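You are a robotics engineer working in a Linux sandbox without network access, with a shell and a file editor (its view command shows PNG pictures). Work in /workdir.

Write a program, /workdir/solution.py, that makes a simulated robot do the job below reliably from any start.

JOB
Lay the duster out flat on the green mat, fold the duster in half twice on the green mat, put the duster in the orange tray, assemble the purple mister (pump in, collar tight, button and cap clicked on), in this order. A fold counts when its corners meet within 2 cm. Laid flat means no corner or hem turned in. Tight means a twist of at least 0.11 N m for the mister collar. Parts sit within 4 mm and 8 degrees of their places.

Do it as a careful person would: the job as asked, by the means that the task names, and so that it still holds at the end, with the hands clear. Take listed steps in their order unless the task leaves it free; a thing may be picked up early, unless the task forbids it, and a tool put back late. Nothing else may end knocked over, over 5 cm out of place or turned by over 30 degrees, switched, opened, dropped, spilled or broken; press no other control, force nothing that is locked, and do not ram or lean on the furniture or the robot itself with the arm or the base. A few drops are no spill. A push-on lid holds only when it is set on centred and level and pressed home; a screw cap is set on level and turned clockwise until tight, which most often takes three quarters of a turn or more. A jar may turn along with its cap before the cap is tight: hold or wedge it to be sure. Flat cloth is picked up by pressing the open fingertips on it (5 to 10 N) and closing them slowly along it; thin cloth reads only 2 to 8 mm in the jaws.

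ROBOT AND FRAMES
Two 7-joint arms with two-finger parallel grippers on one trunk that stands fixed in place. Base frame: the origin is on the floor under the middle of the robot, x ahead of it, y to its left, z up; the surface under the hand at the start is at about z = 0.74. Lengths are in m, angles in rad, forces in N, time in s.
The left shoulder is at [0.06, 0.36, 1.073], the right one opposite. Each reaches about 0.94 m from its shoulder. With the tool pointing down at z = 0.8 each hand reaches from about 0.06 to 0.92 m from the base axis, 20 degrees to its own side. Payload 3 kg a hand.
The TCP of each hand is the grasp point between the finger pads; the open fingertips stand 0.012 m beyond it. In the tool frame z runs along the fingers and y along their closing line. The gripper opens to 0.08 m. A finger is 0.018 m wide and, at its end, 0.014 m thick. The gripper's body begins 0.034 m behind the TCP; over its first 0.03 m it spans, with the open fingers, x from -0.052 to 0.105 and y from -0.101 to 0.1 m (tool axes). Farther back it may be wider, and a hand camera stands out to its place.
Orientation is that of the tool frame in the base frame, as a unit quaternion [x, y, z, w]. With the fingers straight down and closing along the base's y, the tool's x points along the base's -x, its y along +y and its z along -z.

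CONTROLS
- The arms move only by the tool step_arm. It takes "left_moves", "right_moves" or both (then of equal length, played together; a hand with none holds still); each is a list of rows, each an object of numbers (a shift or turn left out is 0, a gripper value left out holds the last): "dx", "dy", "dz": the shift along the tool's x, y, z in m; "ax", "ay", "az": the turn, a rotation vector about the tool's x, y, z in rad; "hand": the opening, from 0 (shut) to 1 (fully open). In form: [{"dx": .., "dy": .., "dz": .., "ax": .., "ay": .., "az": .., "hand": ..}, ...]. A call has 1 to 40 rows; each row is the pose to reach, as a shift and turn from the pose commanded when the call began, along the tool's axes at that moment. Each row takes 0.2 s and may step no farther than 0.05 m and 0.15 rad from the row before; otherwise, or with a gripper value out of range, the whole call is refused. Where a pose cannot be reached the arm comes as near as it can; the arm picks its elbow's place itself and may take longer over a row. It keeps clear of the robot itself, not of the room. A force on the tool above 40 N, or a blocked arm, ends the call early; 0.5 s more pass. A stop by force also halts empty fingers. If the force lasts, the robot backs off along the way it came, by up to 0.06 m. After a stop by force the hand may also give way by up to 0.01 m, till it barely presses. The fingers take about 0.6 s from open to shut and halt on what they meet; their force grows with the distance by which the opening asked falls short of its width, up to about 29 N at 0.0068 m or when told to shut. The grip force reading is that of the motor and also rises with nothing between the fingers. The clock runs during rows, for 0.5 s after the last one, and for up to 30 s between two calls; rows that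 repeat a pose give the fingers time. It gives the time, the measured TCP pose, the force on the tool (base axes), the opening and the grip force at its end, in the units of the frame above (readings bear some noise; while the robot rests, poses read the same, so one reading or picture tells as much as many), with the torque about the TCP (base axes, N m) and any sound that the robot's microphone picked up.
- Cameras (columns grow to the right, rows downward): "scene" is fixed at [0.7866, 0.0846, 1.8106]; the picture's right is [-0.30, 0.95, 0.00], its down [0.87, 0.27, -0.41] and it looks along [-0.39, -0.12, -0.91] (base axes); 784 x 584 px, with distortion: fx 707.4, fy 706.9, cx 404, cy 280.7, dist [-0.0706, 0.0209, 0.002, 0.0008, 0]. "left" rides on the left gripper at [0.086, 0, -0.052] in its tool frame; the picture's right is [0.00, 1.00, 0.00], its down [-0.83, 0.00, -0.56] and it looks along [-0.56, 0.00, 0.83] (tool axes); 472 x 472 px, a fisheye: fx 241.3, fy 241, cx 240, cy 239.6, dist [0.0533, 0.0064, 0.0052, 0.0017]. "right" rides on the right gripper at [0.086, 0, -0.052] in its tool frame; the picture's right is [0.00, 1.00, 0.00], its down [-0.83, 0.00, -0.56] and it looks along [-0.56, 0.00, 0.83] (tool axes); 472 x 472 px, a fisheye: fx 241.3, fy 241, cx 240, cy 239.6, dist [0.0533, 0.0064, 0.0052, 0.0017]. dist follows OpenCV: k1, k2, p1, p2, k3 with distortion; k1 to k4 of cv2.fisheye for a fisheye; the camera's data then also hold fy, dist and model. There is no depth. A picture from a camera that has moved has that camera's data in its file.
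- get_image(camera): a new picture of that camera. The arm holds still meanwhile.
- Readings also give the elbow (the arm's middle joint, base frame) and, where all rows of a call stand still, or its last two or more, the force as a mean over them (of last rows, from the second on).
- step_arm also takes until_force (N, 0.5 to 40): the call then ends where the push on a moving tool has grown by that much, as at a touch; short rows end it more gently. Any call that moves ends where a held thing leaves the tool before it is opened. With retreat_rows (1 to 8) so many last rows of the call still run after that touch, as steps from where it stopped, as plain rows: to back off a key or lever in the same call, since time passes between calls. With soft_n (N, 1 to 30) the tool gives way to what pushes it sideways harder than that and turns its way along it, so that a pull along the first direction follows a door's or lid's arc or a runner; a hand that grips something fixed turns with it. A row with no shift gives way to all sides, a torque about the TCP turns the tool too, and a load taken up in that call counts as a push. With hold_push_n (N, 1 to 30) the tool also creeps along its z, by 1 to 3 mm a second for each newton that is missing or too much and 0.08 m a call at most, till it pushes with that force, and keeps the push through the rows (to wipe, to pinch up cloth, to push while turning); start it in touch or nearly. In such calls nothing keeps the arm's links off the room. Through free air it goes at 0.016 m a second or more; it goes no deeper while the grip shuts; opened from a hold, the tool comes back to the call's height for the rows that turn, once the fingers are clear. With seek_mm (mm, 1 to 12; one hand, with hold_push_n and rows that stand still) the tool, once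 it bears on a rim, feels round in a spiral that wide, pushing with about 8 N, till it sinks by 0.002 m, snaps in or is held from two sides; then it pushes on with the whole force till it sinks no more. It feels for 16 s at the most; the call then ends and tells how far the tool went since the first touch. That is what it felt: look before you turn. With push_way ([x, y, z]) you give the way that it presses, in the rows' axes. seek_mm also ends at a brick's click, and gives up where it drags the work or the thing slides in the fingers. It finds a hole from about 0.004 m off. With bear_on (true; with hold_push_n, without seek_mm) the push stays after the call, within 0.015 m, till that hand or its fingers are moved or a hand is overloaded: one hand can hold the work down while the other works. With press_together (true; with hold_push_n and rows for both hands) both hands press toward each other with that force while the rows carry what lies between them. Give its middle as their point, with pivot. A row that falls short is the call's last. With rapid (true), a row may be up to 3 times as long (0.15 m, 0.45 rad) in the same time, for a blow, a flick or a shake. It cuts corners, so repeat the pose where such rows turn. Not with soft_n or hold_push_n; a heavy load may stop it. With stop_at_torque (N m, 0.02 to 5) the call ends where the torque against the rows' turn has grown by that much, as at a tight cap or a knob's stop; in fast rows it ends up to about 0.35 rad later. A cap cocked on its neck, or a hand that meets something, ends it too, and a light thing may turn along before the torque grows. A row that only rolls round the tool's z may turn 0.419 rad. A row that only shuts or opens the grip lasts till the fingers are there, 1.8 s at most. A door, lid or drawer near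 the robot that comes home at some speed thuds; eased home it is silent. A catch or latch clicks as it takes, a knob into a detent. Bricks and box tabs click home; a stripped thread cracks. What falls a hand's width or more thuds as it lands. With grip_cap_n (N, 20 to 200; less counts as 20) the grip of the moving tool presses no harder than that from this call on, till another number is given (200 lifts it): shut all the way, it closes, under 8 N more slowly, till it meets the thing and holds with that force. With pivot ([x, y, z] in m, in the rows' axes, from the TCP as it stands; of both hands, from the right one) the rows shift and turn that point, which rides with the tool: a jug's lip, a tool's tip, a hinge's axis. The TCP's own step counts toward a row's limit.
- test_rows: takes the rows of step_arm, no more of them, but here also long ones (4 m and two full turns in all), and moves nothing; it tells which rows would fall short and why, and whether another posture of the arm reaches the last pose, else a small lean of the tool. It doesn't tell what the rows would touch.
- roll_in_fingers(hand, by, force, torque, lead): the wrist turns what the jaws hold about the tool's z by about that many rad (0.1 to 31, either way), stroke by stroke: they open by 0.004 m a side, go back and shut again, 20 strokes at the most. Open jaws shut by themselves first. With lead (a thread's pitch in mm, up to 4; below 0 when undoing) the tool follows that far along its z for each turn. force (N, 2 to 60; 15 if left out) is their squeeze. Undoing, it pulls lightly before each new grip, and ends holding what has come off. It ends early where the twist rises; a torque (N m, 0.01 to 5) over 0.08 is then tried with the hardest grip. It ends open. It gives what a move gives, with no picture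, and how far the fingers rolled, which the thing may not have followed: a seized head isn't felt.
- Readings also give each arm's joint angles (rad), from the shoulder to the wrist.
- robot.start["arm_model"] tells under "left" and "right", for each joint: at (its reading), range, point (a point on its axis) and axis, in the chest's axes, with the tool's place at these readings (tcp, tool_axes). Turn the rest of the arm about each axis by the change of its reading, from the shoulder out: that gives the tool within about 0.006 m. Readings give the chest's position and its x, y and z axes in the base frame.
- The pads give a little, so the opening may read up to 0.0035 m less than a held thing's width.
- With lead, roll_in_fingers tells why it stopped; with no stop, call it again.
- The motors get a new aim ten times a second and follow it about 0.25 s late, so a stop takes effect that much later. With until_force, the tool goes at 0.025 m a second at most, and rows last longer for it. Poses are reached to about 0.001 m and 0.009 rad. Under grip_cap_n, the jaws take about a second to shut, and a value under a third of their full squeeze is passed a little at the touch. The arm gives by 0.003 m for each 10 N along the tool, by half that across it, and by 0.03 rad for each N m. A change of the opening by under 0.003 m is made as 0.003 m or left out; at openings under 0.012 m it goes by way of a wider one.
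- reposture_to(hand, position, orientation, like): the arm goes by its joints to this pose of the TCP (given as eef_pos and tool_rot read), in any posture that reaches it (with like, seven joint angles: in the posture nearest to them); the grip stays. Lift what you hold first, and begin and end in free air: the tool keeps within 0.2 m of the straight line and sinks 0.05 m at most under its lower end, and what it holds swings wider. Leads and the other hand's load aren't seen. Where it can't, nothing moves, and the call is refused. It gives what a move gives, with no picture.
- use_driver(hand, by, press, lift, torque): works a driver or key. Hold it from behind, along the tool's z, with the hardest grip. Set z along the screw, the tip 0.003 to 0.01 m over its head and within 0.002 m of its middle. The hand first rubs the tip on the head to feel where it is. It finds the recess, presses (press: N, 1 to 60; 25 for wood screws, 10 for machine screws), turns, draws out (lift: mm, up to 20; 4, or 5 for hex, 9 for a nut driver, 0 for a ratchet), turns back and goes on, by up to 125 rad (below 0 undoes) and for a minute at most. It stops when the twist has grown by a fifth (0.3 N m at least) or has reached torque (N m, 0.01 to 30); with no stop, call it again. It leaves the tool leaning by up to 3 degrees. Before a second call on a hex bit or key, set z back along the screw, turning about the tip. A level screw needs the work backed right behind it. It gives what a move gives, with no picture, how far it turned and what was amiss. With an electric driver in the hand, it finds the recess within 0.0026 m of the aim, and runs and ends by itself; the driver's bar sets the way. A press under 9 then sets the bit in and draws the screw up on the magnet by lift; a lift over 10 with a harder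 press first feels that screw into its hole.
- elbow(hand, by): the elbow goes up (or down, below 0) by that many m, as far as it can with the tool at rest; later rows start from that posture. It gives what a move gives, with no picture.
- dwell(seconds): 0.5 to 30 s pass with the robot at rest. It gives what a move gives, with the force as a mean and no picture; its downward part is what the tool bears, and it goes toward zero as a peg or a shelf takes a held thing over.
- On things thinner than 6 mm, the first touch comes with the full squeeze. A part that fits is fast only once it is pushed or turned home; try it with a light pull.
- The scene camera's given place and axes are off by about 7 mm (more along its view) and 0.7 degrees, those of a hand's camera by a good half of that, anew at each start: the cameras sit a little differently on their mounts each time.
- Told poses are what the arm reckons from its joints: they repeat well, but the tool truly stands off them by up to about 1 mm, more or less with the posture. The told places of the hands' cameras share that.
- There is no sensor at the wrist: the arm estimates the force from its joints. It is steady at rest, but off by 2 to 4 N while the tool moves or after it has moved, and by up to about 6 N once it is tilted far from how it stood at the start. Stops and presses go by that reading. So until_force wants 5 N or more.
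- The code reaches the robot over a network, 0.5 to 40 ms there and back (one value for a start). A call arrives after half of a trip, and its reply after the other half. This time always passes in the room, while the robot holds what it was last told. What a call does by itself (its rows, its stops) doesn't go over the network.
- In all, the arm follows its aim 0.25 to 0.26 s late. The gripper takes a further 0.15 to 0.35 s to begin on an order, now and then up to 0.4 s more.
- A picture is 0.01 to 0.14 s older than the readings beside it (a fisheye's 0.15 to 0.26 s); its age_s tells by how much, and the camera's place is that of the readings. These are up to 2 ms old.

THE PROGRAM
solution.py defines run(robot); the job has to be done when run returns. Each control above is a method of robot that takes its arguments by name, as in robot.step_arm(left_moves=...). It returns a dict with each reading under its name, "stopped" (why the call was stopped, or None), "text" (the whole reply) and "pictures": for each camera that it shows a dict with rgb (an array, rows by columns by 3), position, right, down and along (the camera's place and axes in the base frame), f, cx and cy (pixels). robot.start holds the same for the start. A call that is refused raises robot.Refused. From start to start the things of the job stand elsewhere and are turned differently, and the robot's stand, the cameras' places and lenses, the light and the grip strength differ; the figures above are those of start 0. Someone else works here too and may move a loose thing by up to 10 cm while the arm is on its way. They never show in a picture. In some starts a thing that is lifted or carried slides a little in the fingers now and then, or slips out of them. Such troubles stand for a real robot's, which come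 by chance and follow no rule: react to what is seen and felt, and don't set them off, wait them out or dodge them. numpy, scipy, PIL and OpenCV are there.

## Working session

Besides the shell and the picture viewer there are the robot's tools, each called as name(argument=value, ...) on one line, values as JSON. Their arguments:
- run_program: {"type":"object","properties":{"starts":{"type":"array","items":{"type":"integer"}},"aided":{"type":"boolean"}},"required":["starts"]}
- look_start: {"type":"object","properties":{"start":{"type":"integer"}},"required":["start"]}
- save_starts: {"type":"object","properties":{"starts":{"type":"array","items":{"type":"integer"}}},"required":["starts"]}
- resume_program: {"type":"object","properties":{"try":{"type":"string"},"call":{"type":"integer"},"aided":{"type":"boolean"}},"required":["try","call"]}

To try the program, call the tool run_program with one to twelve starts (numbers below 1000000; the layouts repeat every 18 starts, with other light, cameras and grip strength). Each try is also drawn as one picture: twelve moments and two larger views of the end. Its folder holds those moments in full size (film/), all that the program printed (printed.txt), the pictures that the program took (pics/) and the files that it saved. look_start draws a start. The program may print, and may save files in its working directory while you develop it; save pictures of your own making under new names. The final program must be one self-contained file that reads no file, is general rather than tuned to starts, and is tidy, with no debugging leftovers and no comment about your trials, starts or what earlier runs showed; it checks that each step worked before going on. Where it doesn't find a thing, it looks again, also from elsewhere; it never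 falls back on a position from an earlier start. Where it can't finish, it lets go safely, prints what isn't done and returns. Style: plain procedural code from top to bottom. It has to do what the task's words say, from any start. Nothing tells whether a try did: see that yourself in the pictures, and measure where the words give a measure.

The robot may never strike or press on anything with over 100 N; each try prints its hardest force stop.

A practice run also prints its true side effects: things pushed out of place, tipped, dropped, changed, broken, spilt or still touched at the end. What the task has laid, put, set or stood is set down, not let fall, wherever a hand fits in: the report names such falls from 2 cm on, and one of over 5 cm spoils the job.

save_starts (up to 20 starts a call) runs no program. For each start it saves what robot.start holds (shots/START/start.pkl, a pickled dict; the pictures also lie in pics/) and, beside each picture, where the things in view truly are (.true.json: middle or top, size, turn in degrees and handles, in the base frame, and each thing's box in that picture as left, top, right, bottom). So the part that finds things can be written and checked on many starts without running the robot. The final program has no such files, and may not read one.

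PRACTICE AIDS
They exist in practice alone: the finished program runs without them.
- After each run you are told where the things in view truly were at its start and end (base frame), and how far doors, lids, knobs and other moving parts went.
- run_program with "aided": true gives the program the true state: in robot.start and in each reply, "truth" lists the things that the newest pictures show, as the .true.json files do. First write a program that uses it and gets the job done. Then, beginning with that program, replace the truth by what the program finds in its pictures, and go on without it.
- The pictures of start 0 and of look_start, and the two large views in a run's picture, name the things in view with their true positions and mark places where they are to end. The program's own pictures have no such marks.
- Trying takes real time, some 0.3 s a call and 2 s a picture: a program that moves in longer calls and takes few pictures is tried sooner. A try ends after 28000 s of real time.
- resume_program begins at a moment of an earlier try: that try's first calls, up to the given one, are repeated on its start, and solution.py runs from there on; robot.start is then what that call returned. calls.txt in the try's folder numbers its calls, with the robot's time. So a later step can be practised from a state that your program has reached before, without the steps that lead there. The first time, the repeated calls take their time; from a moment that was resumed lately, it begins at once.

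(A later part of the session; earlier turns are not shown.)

View /workdir/v/a.png

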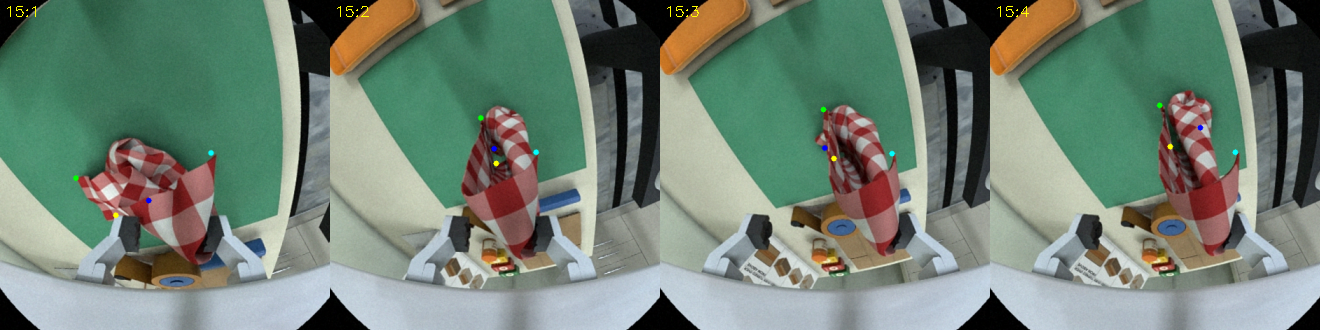

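run_program(starts=[17,7,6,0,3,10,14,15], aided=true)

```text
start 17: the program ran to its end; ended at 207 s after 140 calls; force stops 1, the hardest at 40 N; side effects: none; picture: runs/021_start17/film.png
truly, at the start (base frame, m): duster middle [0.712, 0.16, 0.763], its own corners [[0.653, 0.123, 0.744], [0.639, 0.204, 0.752], [0.807, 0.166, 0.744], [0.764, 0.104, 0.744]], 25% lying open; green mat top [0.675, 0.168, 0.743], turned 90.0 degrees; duster tray top [0.814, -0.162, 0.744], turned -84.0 degrees; mister pump middle [0.609, -0.235, 0.817], turned -90.0 degrees; mister collar middle [0.52, -0.088, 0.76], turned 137.0 degrees; spray button middle [0.464, -0.234, 0.748], turned 146.0 degrees; mister cap middle [0.551, -0.206, 0.762], turned -91.0 degrees; mister bottle middle [0.59, -0.088, 0.81], turned -90.0 degrees; salt pot middle [0.605, -0.325, 0.767], turned 90.0 degrees; turmeric pot middle [0.525, -0.325, 0.767], turned 90.0 degrees; blue tape gun middle [0.668, 0.434, 0.769], turned 0.0 degrees; coriander pot middle [0.685, -0.325, 0.767], turned 90.0 degrees; mister board middle [0.575, -0.15, 0.786], turned -90.0 degrees; pepper pot middle [0.605, -0.407, 0.767], turned 90.0 degrees; cardamom pot middle [0.525, -0.407, 0.767], turned 90.0 degrees; chilli pot middle [0.685, -0.407, 0.767], turned 90.0 degrees
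truly, at the end (base frame, m): duster middle [0.674, 0.16, 0.751], its own corners [[0.776, 0.038, 0.747], [0.675, 0.281, 0.745], [0.546, 0.051, 0.744], [0.619, 0.276, 0.766]], 39% lying open; green mat top [0.675, 0.168, 0.743], turned 90.0 degrees; duster tray top [0.814, -0.162, 0.744], turned -84.0 degrees; mister pump middle [0.609, -0.235, 0.817], turned -90.0 degrees; mister collar middle [0.52, -0.088, 0.76], turned 137.0 degrees; spray button middle [0.464, -0.234, 0.748], turned 146.0 degrees; mister cap middle [0.548, -0.206, 0.763], turned 179.0 degrees; turmeric pot middle [0.525, -0.325, 0.767], turned 90.0 degrees; cardamom pot middle [0.525, -0.407, 0.767], turned 90.0 degrees; mister bottle middle [0.59, -0.088, 0.81], turned -90.0 degrees; salt pot middle [0.605, -0.325, 0.767], turned 90.0 degrees; mister board middle [0.575, -0.15, 0.786], turned -90.0 degrees; blue tape gun middle [0.668, 0.434, 0.769], turned 0.0 degrees; pepper pot middle [0.605, -0.407, 0.767], turned 90.0 degrees; coriander pot middle [0.685, -0.325, 0.767], turned 90.0 degrees
truly, parts that move: brown carton back bottom flap turns from 90 (shut) to 0 (open) degrees: 0 at the start, 0 to 0 on the way, 0 at the end; brown carton right bottom flap turns from 90 (shut) to 0 (open) degrees: -0 at the start, -0 to -0 on the way, -0 at the end; brown carton back wall turns from 90 (shut) to 0 (open) degrees: 178 at the start, 178 to 178 on the way, 178 at the end; brown carton right wall turns from 90 (shut) to 0 (open) degrees: 2 at the start, 2 to 2 on the way, 2 at the end; brown carton front bottom flap turns from 90 (shut) to 0 (open) degrees: 0 at the start, 0 to 0 on the way, 0 at the end; brown carton left bottom flap turns from 90 (shut) to 0 (open) degrees: 0 at the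 start, 0 to 0 on the way, 0 at the end; brown carton right top flap turns from 90 (shut) to 0 (open) degrees: -0 at the start, -0 to -0 on the way, -0 at the end; brown carton back top flap turns from 90 (shut) to 0 (open) degrees: 0 at the start, 0 to 0 on the way, 0 at the end

start 7: the program ran to its end; ended at 124 s after 98 calls; force stops 1, the hardest at 40 N; side effects: none; picture: runs/021_start7/film.png
truly, at the start (base frame, m): duster middle [0.544, 0.169, 0.76], its own corners [[0.49, 0.158, 0.746], [0.475, 0.221, 0.771], [0.642, 0.183, 0.744], [0.598, 0.096, 0.745]], 26% lying open; green mat top [0.525, 0.218, 0.743], turned 90.0 degrees; duster tray top [0.679, -0.107, 0.744], turned -81.0 degrees; mister pump middle [0.459, -0.185, 0.817], turned -90.0 degrees; mister collar middle [0.441, -0.114, 0.76], turned -69.0 degrees; spray button middle [0.326, -0.041, 0.748], turned -82.0 degrees; mister cap middle [0.494, -0.114, 0.762], turned -152.0 degrees; spice spoon middle [0.686, -0.28, 0.779], turned -90.0 degrees; orange tray middle [0.679, -0.107, 0.757], turned -81.0 degrees; cumin pot middle [0.615, -0.275, 0.767], turned 90.0 degrees; spice spoon middle [0.686, -0.35, 0.779], turned -90.0 degrees; coriander pot middle [0.535, -0.275, 0.767], turned 90.0 degrees; spoon rest middle [0.685, -0.315, 0.753], turned -90.0 degrees; mister bottle middle [0.44, -0.038, 0.81], turned -90.0 degrees; chilli pot middle [0.535, -0.357, 0.767], turned 90.0 degrees; salt pot middle [0.455, -0.275, 0.767], turned 90.0 degrees
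truly, at the end (base frame, m): duster middle [0.576, 0.154, 0.75], its own corners [[0.616, -0.01, 0.775], [0.38, 0.121, 0.749], [0.578, 0.317, 0.744], [0.738, 0.222, 0.746]], 77% lying open; green mat top [0.525, 0.218, 0.743], turned 90.0 degrees; duster tray top [0.679, -0.107, 0.744], turned -81.0 degrees; mister pump middle [0.459, -0.185, 0.817], turned -90.0 degrees; mister collar middle [0.441, -0.114, 0.76], turned -69.0 degrees; spray button middle [0.326, -0.041, 0.748], turned -82.0 degrees; mister cap middle [0.492, -0.115, 0.763], turned -151.0 degrees; turmeric pot middle [0.375, -0.275, 0.767], turned 90.0 degrees; mister bottle middle [0.44, -0.038, 0.81], turned -90.0 degrees; salt pot middle [0.455, -0.275, 0.767], turned 90.0 degrees; mister board middle [0.425, -0.1, 0.786], turned -90.0 degrees; coriander pot middle [0.535, -0.275, 0.767], turned 90.0 degrees; cardamom pot middle [0.375, -0.357, 0.767], turned 90.0 degrees; pepper pot middle [0.455, -0.357, 0.767], turned 90.0 degrees; chilli pot middle [0.535, -0.357, 0.767], turned 90.0 degrees; cumin pot middle [0.615, -0.275, 0.767], turned 90.0 degrees
truly, parts that move: brown carton back bottom flap turns from 90 (shut) to 0 (open) degrees: 0 at the start, 0 to 0 on the way, 0 at the end; brown carton right bottom flap turns from 90 (shut) to 0 (open) degrees: -0 at the start, -0 to -0 on the way, -0 at the end; brown carton back wall turns from 90 (shut) to 0 (open) degrees: 178 at the start, 178 to 178 on the way, 178 at the end; brown carton right wall turns from 90 (shut) to 0 (open) degrees: 2 at the start, 2 to 2 on the way, 2 at the end; brown carton back top flap turns from 90 (shut) to 0 (open) degrees: 0 at the start, 0 to 0 on the way, 0 at the end; brown carton front bottom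 flap turns from 90 (shut) to 0 (open) degrees: 0 at the start, 0 to 0 on the way, 0 at the end; brown carton left bottom flap turns from 90 (shut) to 0 (open) degrees: 0 at the start, 0 to 0 on the way, 0 at the end

start 6: the program ran to its end; ended at 125 s after 97 calls; force stops 0; side effects: none; picture: runs/021_start6/film.png
truly, at the start (base frame, m): duster middle [0.496, 0.126, 0.764], its own corners [[0.473, 0.079, 0.744], [0.434, 0.136, 0.754], [0.575, 0.151, 0.744], [0.564, 0.084, 0.745]], 19% lying open; green mat top [0.475, 0.068, 0.743], turned 90.0 degrees; duster tray top [0.623, -0.262, 0.744], turned -93.0 degrees; mister pump middle [0.409, -0.335, 0.817], turned -90.0 degrees; mister collar middle [0.35, -0.326, 0.76], turned -174.0 degrees; spray button middle [0.4, -0.274, 0.756], turned 136.0 degrees; mister cap middle [0.334, -0.216, 0.762], turned 87.0 degrees; coriander pot middle [0.485, -0.425, 0.767], turned 90.0 degrees; cumin pot middle [0.565, -0.425, 0.767], turned 90.0 degrees; salt pot middle [0.405, -0.425, 0.767], turned 90.0 degrees; spice spoon middle [0.636, -0.43, 0.779], turned -90.0 degrees; chilli pot middle [0.485, -0.507, 0.767], turned 90.0 degrees; pepper pot middle [0.405, -0.507, 0.767], turned 90.0 degrees; spice spoon middle [0.636, -0.5, 0.779], turned -90.0 degrees; turmeric pot middle [0.325, -0.425, 0.767], turned 90.0 degrees; mister bottle middle [0.39, -0.188, 0.81], turned -90.0 degrees
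truly, at the end (base frame, m): duster middle [0.485, 0.032, 0.746], its own corners [[0.692, 0.059, 0.742], [0.506, -0.17, 0.746], [0.28, 0.013, 0.744], [0.473, 0.225, 0.746]], 93% lying open; green mat top [0.475, 0.068, 0.743], turned 90.0 degrees; duster tray top [0.623, -0.262, 0.744], turned -93.0 degrees; mister pump middle [0.409, -0.335, 0.817], turned -90.0 degrees; mister collar middle [0.35, -0.326, 0.76], turned -174.0 degrees; spray button middle [0.4, -0.274, 0.756], turned 136.0 degrees; mister cap middle [0.334, -0.216, 0.762], turned 85.0 degrees; salt pot middle [0.405, -0.425, 0.767], turned 90.0 degrees; mister bottle middle [0.39, -0.188, 0.81], turned -90.0 degrees; turmeric pot middle [0.325, -0.425, 0.767], turned 90.0 degrees; coriander pot middle [0.485, -0.425, 0.767], turned 90.0 degrees; mister board middle [0.375, -0.25, 0.786], turned -90.0 degrees; pepper pot middle [0.405, -0.507, 0.767], turned 90.0 degrees; cardamom pot middle [0.325, -0.507, 0.767], turned 90.0 degrees; chilli pot middle [0.485, -0.507, 0.767], turned 90.0 degrees; cumin pot middle [0.565, -0.425, 0.767], turned 90.0 degrees
truly, parts that move: brown carton back wall turns from 90 (shut) to 0 (open) degrees: 178 at the start, 178 to 178 on the way, 178 at the end; brown carton back bottom flap turns from 90 (shut) to 0 (open) degrees: 0 at the start, 0 to 0 on the way, 0 at the end; brown carton right wall turns from 90 (shut) to 0 (open) degrees: 2 at the start, 2 to 2 on the way, 2 at the end; brown carton right bottom flap turns from 90 (shut) to 0 (open) degrees: -0 at the start, -0 to -0 on the way, -0 at the end; brown carton back top flap turns from 90 (shut) to 0 (open) degrees: 0 at the start, 0 to 0 on the way, 0 at the end; brown carton right top flap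 turns from 90 (shut) to 0 (open) degrees: -0 at the start, -0 to -0 on the way, -0 at the end

start 0: the program ran to its end; ended at 178 s after 122 calls; force stops 1, the hardest at 40 N; side effects: none; picture: runs/021_start0/film.png
truly, at the start (base frame, m): duster middle [0.553, 0.104, 0.759], its own corners [[0.503, 0.028, 0.744], [0.453, 0.104, 0.749], [0.626, 0.138, 0.744], [0.663, 0.053, 0.745]], 32% lying open; green mat top [0.525, 0.068, 0.743], turned 90.0 degrees; duster tray top [0.64, -0.265, 0.744], turned -94.0 degrees; mister pump middle [0.459, -0.335, 0.817], turned -90.0 degrees; mister collar middle [0.368, -0.254, 0.76], turned -96.0 degrees; spray button middle [0.353, -0.185, 0.756], turned -23.0 degrees; mister cap middle [0.404, -0.337, 0.762], turned -43.0 degrees; mister bottle middle [0.44, -0.188, 0.81], turned -90.0 degrees; turmeric pot middle [0.375, -0.425, 0.767], turned 90.0 degrees; salt pot middle [0.455, -0.425, 0.767], turned 90.0 degrees; mister board middle [0.425, -0.25, 0.786], turned -90.0 degrees; coriander pot middle [0.535, -0.425, 0.767], turned 90.0 degrees; cardamom pot middle [0.375, -0.507, 0.767], turned 90.0 degrees; pepper pot middle [0.455, -0.507, 0.767], turned 90.0 degrees; chilli pot middle [0.535, -0.507, 0.767], turned 90.0 degrees; cumin pot middle [0.615, -0.425, 0.767], turned 90.0 degrees
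truly, at the end (base frame, m): duster middle [0.562, 0.067, 0.757], its own corners [[0.558, 0.116, 0.75], [0.701, -0.001, 0.744], [0.494, 0.182, 0.746], [0.417, -0.02, 0.759]], 37% lying open; green mat top [0.525, 0.068, 0.743], turned 90.0 degrees; duster tray top [0.64, -0.265, 0.744], turned -94.0 degrees; mister pump middle [0.459, -0.335, 0.817], turned -90.0 degrees; mister collar middle [0.368, -0.254, 0.76], turned -96.0 degrees; spray button middle [0.353, -0.185, 0.756], turned -23.0 degrees; mister cap middle [0.404, -0.337, 0.762], turned -43.0 degrees; turmeric pot middle [0.375, -0.425, 0.767], turned 90.0 degrees; mister bottle middle [0.44, -0.188, 0.81], turned -90.0 degrees; salt pot middle [0.455, -0.425, 0.767], turned 90.0 degrees; mister board middle [0.425, -0.25, 0.786], turned -90.0 degrees; coriander pot middle [0.535, -0.425, 0.767], turned 90.0 degrees; cardamom pot middle [0.375, -0.507, 0.767], turned 90.0 degrees; pepper pot middle [0.455, -0.507, 0.767], turned 90.0 degrees; chilli pot middle [0.535, -0.507, 0.767], turned 90.0 degrees; cumin pot middle [0.615, -0.425, 0.767], turned 90.0 degrees
truly, parts that move: brown carton back bottom flap turns from 90 (shut) to 0 (open) degrees: 0 at the start, 0 to 0 on the way, 0 at the end; brown carton right bottom flap turns from 90 (shut) to 0 (open) degrees: -0 at the start, -0 to -0 on the way, -0 at the end; brown carton back wall turns from 90 (shut) to 0 (open) degrees: 178 at the start, 178 to 178 on the way, 178 at the end; brown carton right wall turns from 90 (shut) to 0 (open) degrees: 2 at the start, 2 to 2 on the way, 2 at the end; brown carton back top flap turns from 90 (shut) to 0 (open) degrees: 0 at the start, 0 to 0 on the way, 0 at the end; brown carton right top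 flap turns from 90 (shut) to 0 (open) degrees: -0 at the start, -0 to -0 on the way, -0 at the end; brown carton front bottom flap turns from 90 (shut) to 0 (open) degrees: 0 at the start, 0 to 0 on the way, 0 at the end

start 3: the program ran to its end; ended at 159 s after 112 calls; force stops 0; side effects: none; picture: runs/021_start3/film.png
truly, at the start (base frame, m): duster middle [0.55, 0.068, 0.763], its own corners [[0.5, 0.029, 0.744], [0.46, 0.098, 0.768], [0.653, 0.126, 0.744], [0.625, 0.016, 0.745]], 29% lying open; green mat top [0.525, 0.118, 0.743], turned 90.0 degrees; duster tray top [0.664, -0.215, 0.744], turned -89.0 degrees; mister pump middle [0.459, -0.285, 0.817], turned -90.0 degrees; mister collar middle [0.439, -0.21, 0.76], turned 63.0 degrees; spray button middle [0.328, -0.19, 0.748], turned 148.0 degrees; mister cap middle [0.324, -0.269, 0.755], turned 111.0 degrees; coriander pot middle [0.535, -0.375, 0.767], turned 90.0 degrees; cumin pot middle [0.615, -0.375, 0.767], turned 90.0 degrees; spice spoon middle [0.686, -0.38, 0.779], turned -90.0 degrees; salt pot middle [0.455, -0.375, 0.767], turned 90.0 degrees; chilli pot middle [0.535, -0.457, 0.767], turned 90.0 degrees; spice spoon middle [0.686, -0.45, 0.779], turned -90.0 degrees; pepper pot middle [0.455, -0.457, 0.767], turned 90.0 degrees; blue tape gun middle [0.518, 0.384, 0.769], turned 0.0 degrees; mister bottle middle [0.44, -0.138, 0.81], turned -90.0 degrees
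truly, at the end (base frame, m): duster middle [0.576, 0.092, 0.749], its own corners [[0.735, 0.171, 0.741], [0.654, -0.033, 0.744], [0.38, 0.034, 0.744], [0.539, 0.238, 0.744]], 78% lying open; green mat top [0.525, 0.118, 0.743], turned 90.0 degrees; duster tray top [0.664, -0.215, 0.744], turned -89.0 degrees; mister pump middle [0.459, -0.285, 0.817], turned -90.0 degrees; mister collar middle [0.439, -0.21, 0.76], turned 63.0 degrees; spray button middle [0.328, -0.19, 0.748], turned 148.0 degrees; mister cap middle [0.324, -0.269, 0.755], turned 111.0 degrees; turmeric pot middle [0.375, -0.375, 0.767], turned 90.0 degrees; mister bottle middle [0.44, -0.138, 0.81], turned -90.0 degrees; salt pot middle [0.455, -0.375, 0.767], turned 90.0 degrees; mister board middle [0.425, -0.2, 0.786], turned -90.0 degrees; coriander pot middle [0.535, -0.375, 0.767], turned 90.0 degrees; cardamom pot middle [0.375, -0.457, 0.767], turned 90.0 degrees; pepper pot middle [0.455, -0.457, 0.767], turned 90.0 degrees; chilli pot middle [0.535, -0.457, 0.767], turned 90.0 degrees; cumin pot middle [0.615, -0.375, 0.767], turned 90.0 degrees
truly, parts that move: brown carton back bottom flap turns from 90 (shut) to 0 (open) degrees: 0 at the start, 0 to 0 on the way, 0 at the end; brown carton right bottom flap turns from 90 (shut) to 0 (open) degrees: -0 at the start, -0 to -0 on the way, -0 at the end; brown carton back wall turns from 90 (shut) to 0 (open) degrees: 178 at the start, 178 to 178 on the way, 178 at the end; brown carton right wall turns from 90 (shut) to 0 (open) degrees: 2 at the start, 2 to 2 on the way, 2 at the end; brown carton back top flap turns from 90 (shut) to 0 (open) degrees: 0 at the start, 0 to 0 on the way, 0 at the end; brown carton front bottom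 flap turns from 90 (shut) to 0 (open) degrees: 0 at the start, 0 to 0 on the way, 0 at the end; brown carton left bottom flap turns from 90 (shut) to 0 (open) degrees: 0 at the start, 0 to 0 on the way, 0 at the end; brown carton right top flap turns from 90 (shut) to 0 (open) degrees: -0 at the start, -0 to -0 on the way, -0 at the end

start 10: the program ran to its end; ended at 201 s after 139 calls; force stops 0; side effects: none; picture: runs/021_start10/film.png
truly, at the start (base frame, m): duster middle [0.635, 0.169, 0.762], its own corners [[0.618, 0.105, 0.744], [0.552, 0.165, 0.764], [0.706, 0.226, 0.744], [0.696, 0.092, 0.744]], 24% lying open; green mat top [0.625, 0.168, 0.743], turned 90.0 degrees; duster tray top [0.742, -0.175, 0.744], turned -91.0 degrees; mister pump middle [0.559, -0.235, 0.817], turned -90.0 degrees; mister collar middle [0.459, -0.232, 0.76], turned 168.0 degrees; spray button middle [0.49, -0.187, 0.756], turned 165.0 degrees; mister cap middle [0.458, -0.07, 0.762], turned -25.0 degrees; coriander pot middle [0.635, -0.325, 0.767], turned 90.0 degrees; salt pot middle [0.555, -0.325, 0.767], turned 90.0 degrees; chilli pot middle [0.635, -0.407, 0.767], turned 90.0 degrees; pepper pot middle [0.555, -0.407, 0.767], turned 90.0 degrees; cumin pot middle [0.715, -0.325, 0.767], turned 90.0 degrees; turmeric pot middle [0.475, -0.325, 0.767], turned 90.0 degrees; cardamom pot middle [0.475, -0.407, 0.767], turned 90.0 degrees; spice spoon middle [0.786, -0.33, 0.779], turned -90.0 degrees; spice spoon middle [0.786, -0.4, 0.779], turned -90.0 degrees
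truly, at the end (base frame, m): duster middle [0.661, 0.111, 0.75], its own corners [[0.665, -0.018, 0.744], [0.782, 0.08, 0.744], [0.609, 0.29, 0.744], [0.485, 0.075, 0.748]], 68% lying open; green mat top [0.625, 0.168, 0.743], turned 90.0 degrees; duster tray top [0.742, -0.175, 0.744], turned -91.0 degrees; mister pump middle [0.559, -0.235, 0.817], turned -90.0 degrees; mister collar middle [0.459, -0.232, 0.76], turned 168.0 degrees; spray button middle [0.49, -0.187, 0.756], turned 165.0 degrees; mister cap middle [0.46, -0.072, 0.763], turned -41.0 degrees; turmeric pot middle [0.475, -0.325, 0.767], turned 90.0 degrees; mister bottle middle [0.54, -0.088, 0.81], turned -90.0 degrees; salt pot middle [0.555, -0.325, 0.767], turned 90.0 degrees; cardamom pot middle [0.475, -0.407, 0.767], turned 90.0 degrees; mister board middle [0.525, -0.15, 0.786], turned -90.0 degrees; pepper pot middle [0.555, -0.407, 0.767], turned 90.0 degrees; blue tape gun middle [0.618, 0.434, 0.769], turned 0.0 degrees; coriander pot middle [0.635, -0.325, 0.767], turned 90.0 degrees; chilli pot middle [0.635, -0.407, 0.767], turned 90.0 degrees
truly, parts that move: brown carton back bottom flap turns from 90 (shut) to 0 (open) degrees: 0 at the start, 0 to 0 on the way, 0 at the end; brown carton right bottom flap turns from 90 (shut) to 0 (open) degrees: -0 at the start, -0 to -0 on the way, -0 at the end; brown carton back wall turns from 90 (shut) to 0 (open) degrees: 178 at the start, 178 to 178 on the way, 178 at the end; brown carton right wall turns from 90 (shut) to 0 (open) degrees: 2 at the start, 2 to 2 on the way, 2 at the end; brown carton front bottom flap turns from 90 (shut) to 0 (open) degrees: 0 at the start, 0 to 0 on the way, 0 at the end; brown carton left bottom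 flap turns from 90 (shut) to 0 (open) degrees: 0 at the start, 0 to 0 on the way, 0 at the end; brown carton back top flap turns from 90 (shut) to 0 (open) degrees: 0 at the start, 0 to 0 on the way, 0 at the end

start 14: the program ran to its end; ended at 191 s after 139 calls; force stops 0; side effects: none; picture: runs/021_start14/film.png
truly, at the start (base frame, m): duster middle [0.725, 0.136, 0.764], its own corners [[0.666, 0.111, 0.747], [0.678, 0.19, 0.758], [0.837, 0.152, 0.744], [0.772, 0.101, 0.745]], 22% lying open; green mat top [0.675, 0.118, 0.743], turned 90.0 degrees; duster tray top [0.789, -0.217, 0.744], turned -90.0 degrees; mister pump middle [0.609, -0.285, 0.817], turned -90.0 degrees; mister collar middle [0.458, -0.26, 0.752], turned -27.0 degrees; spray button middle [0.569, -0.3, 0.756], turned -96.0 degrees; mister cap middle [0.53, -0.181, 0.762], turned -118.0 degrees; turmeric pot middle [0.525, -0.375, 0.767], turned 90.0 degrees; mister bottle middle [0.59, -0.138, 0.81], turned -90.0 degrees; salt pot middle [0.605, -0.375, 0.767], turned 90.0 degrees; mister board middle [0.575, -0.2, 0.786], turned -90.0 degrees; cardamom pot middle [0.525, -0.457, 0.767], turned 90.0 degrees; coriander pot middle [0.685, -0.375, 0.767], turned 90.0 degrees; pepper pot middle [0.605, -0.457, 0.767], turned 90.0 degrees; blue tape gun middle [0.669, 0.383, 0.769], turned 0.0 degrees; chilli pot middle [0.685, -0.457, 0.767], turned 90.0 degrees
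truly, at the end (base frame, m): duster middle [0.712, 0.079, 0.752], its own corners [[0.796, -0.017, 0.744], [0.548, 0.025, 0.744], [0.682, 0.264, 0.744], [0.816, 0.009, 0.752]], 58% lying open; green mat top [0.675, 0.118, 0.743], turned 90.0 degrees; duster tray top [0.789, -0.217, 0.744], turned -90.0 degrees; mister pump middle [0.609, -0.285, 0.817], turned -90.0 degrees; mister collar middle [0.458, -0.26, 0.752], turned -27.0 degrees; spray button middle [0.569, -0.3, 0.756], turned -96.0 degrees; mister cap middle [0.53, -0.181, 0.762], turned -111.0 degrees; turmeric pot middle [0.525, -0.375, 0.767], turned 90.0 degrees; cardamom pot middle [0.525, -0.457, 0.767], turned 90.0 degrees; mister bottle middle [0.59, -0.138, 0.81], turned -90.0 degrees; salt pot middle [0.605, -0.375, 0.767], turned 90.0 degrees; mister board middle [0.575, -0.2, 0.786], turned -90.0 degrees; blue tape gun middle [0.669, 0.383, 0.769], turned 0.0 degrees; pepper pot middle [0.605, -0.457, 0.767], turned 90.0 degrees; coriander pot middle [0.685, -0.375, 0.767], turned 90.0 degrees
truly, parts that move: brown carton back bottom flap turns from 90 (shut) to 0 (open) degrees: 0 at the start, 0 to 0 on the way, 0 at the end; brown carton right bottom flap turns from 90 (shut) to 0 (open) degrees: -0 at the start, -0 to -0 on the way, -0 at the end; brown carton back wall turns from 90 (shut) to 0 (open) degrees: 178 at the start, 178 to 178 on the way, 178 at the end; brown carton right wall turns from 90 (shut) to 0 (open) degrees: 2 at the start, 2 to 2 on the way, 2 at the end; brown carton front bottom flap turns from 90 (shut) to 0 (open) degrees: 0 at the start, 0 to 0 on the way, 0 at the end; brown carton left bottom flap turns from 90 (shut) to 0 (open) degrees: 0 at the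 start, 0 to 0 on the way, 0 at the end; brown carton right top flap turns from 90 (shut) to 0 (open) degrees: -0 at the start, -0 to -0 on the way, -0 at the end; brown carton back top flap turns from 90 (shut) to 0 (open) degrees: 0 at the start, 0 to 0 on the way, 0 at the end

start 15: the program ran to its end; ended at 181 s after 143 calls; force stops 0; side effects: none; picture: runs/021_start15/film.png
truly, at the start (base frame, m): duster middle [0.579, -0.021, 0.759], its own corners [[0.546, -0.074, 0.744], [0.495, -0.019, 0.761], [0.651, 0.032, 0.744], [0.644, -0.108, 0.744]], 25% lying open; green mat top [0.575, 0.018, 0.743], turned 90.0 degrees; duster tray top [0.685, -0.3, 0.744], turned -90.0 degrees; mister pump middle [0.509, -0.385, 0.817], turned -90.0 degrees; mister collar middle [0.417, -0.22, 0.76], turned 165.0 degrees; spray button middle [0.57, -0.351, 0.748], turned 91.0 degrees; mister cap middle [0.388, -0.427, 0.755], turned -100.0 degrees; turmeric pot middle [0.425, -0.475, 0.767], turned 90.0 degrees; blue tape gun middle [0.569, 0.283, 0.769], turned 0.0 degrees; salt pot middle [0.505, -0.475, 0.767], turned 90.0 degrees; cardamom pot middle [0.425, -0.557, 0.767], turned 90.0 degrees; pepper pot middle [0.505, -0.557, 0.767], turned 90.0 degrees; mister bottle middle [0.49, -0.238, 0.81], turned -90.0 degrees; coriander pot middle [0.585, -0.475, 0.767], turned 90.0 degrees; mister board middle [0.475, -0.3, 0.786], turned -90.0 degrees; chilli pot middle [0.585, -0.557, 0.767], turned 90.0 degrees
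truly, at the end (base frame, m): duster middle [0.609, 0.011, 0.764], its own corners [[0.671, -0.007, 0.75], [0.583, -0.026, 0.745], [0.59, -0.084, 0.744], [0.633, 0.078, 0.749]], 20% lying open; duster tray top [0.685, -0.3, 0.744], turned -90.0 degrees; mister pump middle [0.509, -0.385, 0.817], turned -90.0 degrees; mister collar middle [0.417, -0.22, 0.76], turned 165.0 degrees; spray button middle [0.57, -0.351, 0.748], turned 91.0 degrees; mister cap middle [0.388, -0.427, 0.755], turned -100.0 degrees; orange tray middle [0.685, -0.3, 0.757], turned -90.0 degrees; mister bottle middle [0.49, -0.238, 0.81], turned -90.0 degrees; blue tape gun middle [0.569, 0.283, 0.769], turned 0.0 degrees; mister board middle [0.475, -0.3, 0.786], turned -90.0 degrees
truly, parts that move: brown carton back bottom flap turns from 90 (shut) to 0 (open) degrees: 0 at the start, 0 to 0 on the way, 0 at the end; brown carton right bottom flap turns from 90 (shut) to 0 (open) degrees: -0 at the start, -0 to -0 on the way, -0 at the end; brown carton back wall turns from 90 (shut) to 0 (open) degrees: 178 at the start, 178 to 178 on the way, 178 at the end; brown carton right wall turns from 90 (shut) to 0 (open) degrees: 2 at the start, 2 to 2 on the way, 2 at the end; brown carton front bottom flap turns from 90 (shut) to 0 (open) degrees: 0 at the start, 0 to 0 on the way, 0 at the end; brown carton left bottom flap turns from 90 (shut) to 0 (open) degrees: 0 at the start, 0 to 0 on the way, 0 at the end; brown carton back top flap turns from 90 (shut) to 0 (open) degrees: 0 at the start, 0 to 0 on the way, 0 at the end; brown carton right top flap turns from 90 (shut) to 0 (open) degrees: -0 at the start, -0 to -0 on the way, -0 at the end
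```

```bash
cd /workdir
python3 dev/sumc.py 021 5 'APEX|LOOK' 17 7 6 0 3 10 14 15
```

```text
17 
   L9 flat? #37 t39 a0.272 p2:025 C02 r:023/02 l:023/02 A13 p-2:031 r:029/02 l:029/02 STOP 
   L18 flat? #89 t122 a0.639 p-2:022 C02 r:022/02 l:022/02 A22 p-2:029 r:029/02 l:031/02 
   L27 end #140 t207 a0.416
7 
   L9 flat? #37 t37 a0.277 p2:046 C017 r:038/017 l:038/017 A13 p-2:023 r:023/017 l:023/017 STOP 
   L18 flat? #89 t116 a0.776 MISS no pinch pose  MISS 
   L19 end #98 t124 a0.777
6 
   L9 flat? #37 t35 a0.218 p2:036 C019 r:034/019 l:034/019 A13 p-2:024 r:024/019 l:024/019 
   L18 flat? #88 t116 a0.938 MISS no pinch pose  MISS 
   L19 end #97 t124 a0.938
0 
   L9 flat? #37 t36 a0.345 p2:036 C MISS 
   L13 flat? #70 t93 a0.218 p2:022 C019 r:022/019 l:022/019 A17 p-2:026 r:026/018 l:026/018 STOP 
   L22 end #122 t177 a0.397
3 
   L9 flat? #37 t37 a0.321 p2:066 C026 r:034/026 l:034/026 A13 p-2:026 r:026/026 l:026/019 
   L18 flat? #88 t123 a0.794 p-2:078 STOP MISS 
   L22 end #112 t159 a0.794
10 
   L9 flat? #37 t38 a0.258 p2:043 C018 r:022/018 l:022/018 A13 p-2:025 r:025/019 l:027/019 
   L18 flat? #88 t121 a0.75 p-2:019 C019 r:019/019 l:019/019 A22 p-2:034 r:034/019 l:034/019 
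   L27 end #139 t201 a0.712
14 
   L9 flat? #37 t37 a0.241 p2:027 C019 r:027/019 l:027/019 A13 p-2:089 r:027/019 l:027/019 
   L18 flat? #88 t110 a0.634 p-2:053 C017 r:03/017 l:03/017 A22 p-2:027 r:027/017 l:027/017 
   L27 end #139 t190 a0.607
15 
   L9 flat? #37 t36 a0.267 p2:088 C02 r:088/02 l:088/02 A13 p-2:092 r:082/02 l:082/02! MISS REFUSED left  NO POSTURE left  
   L18 flat? #87 t108 a0.273 p2:024 C02 r:027/02 l:027/02 A26 p-2:031 r:02/02 l:02/02! MISS REFUSED left  NO POSTURE left  
   L31 end #141 t181 a0.212
```

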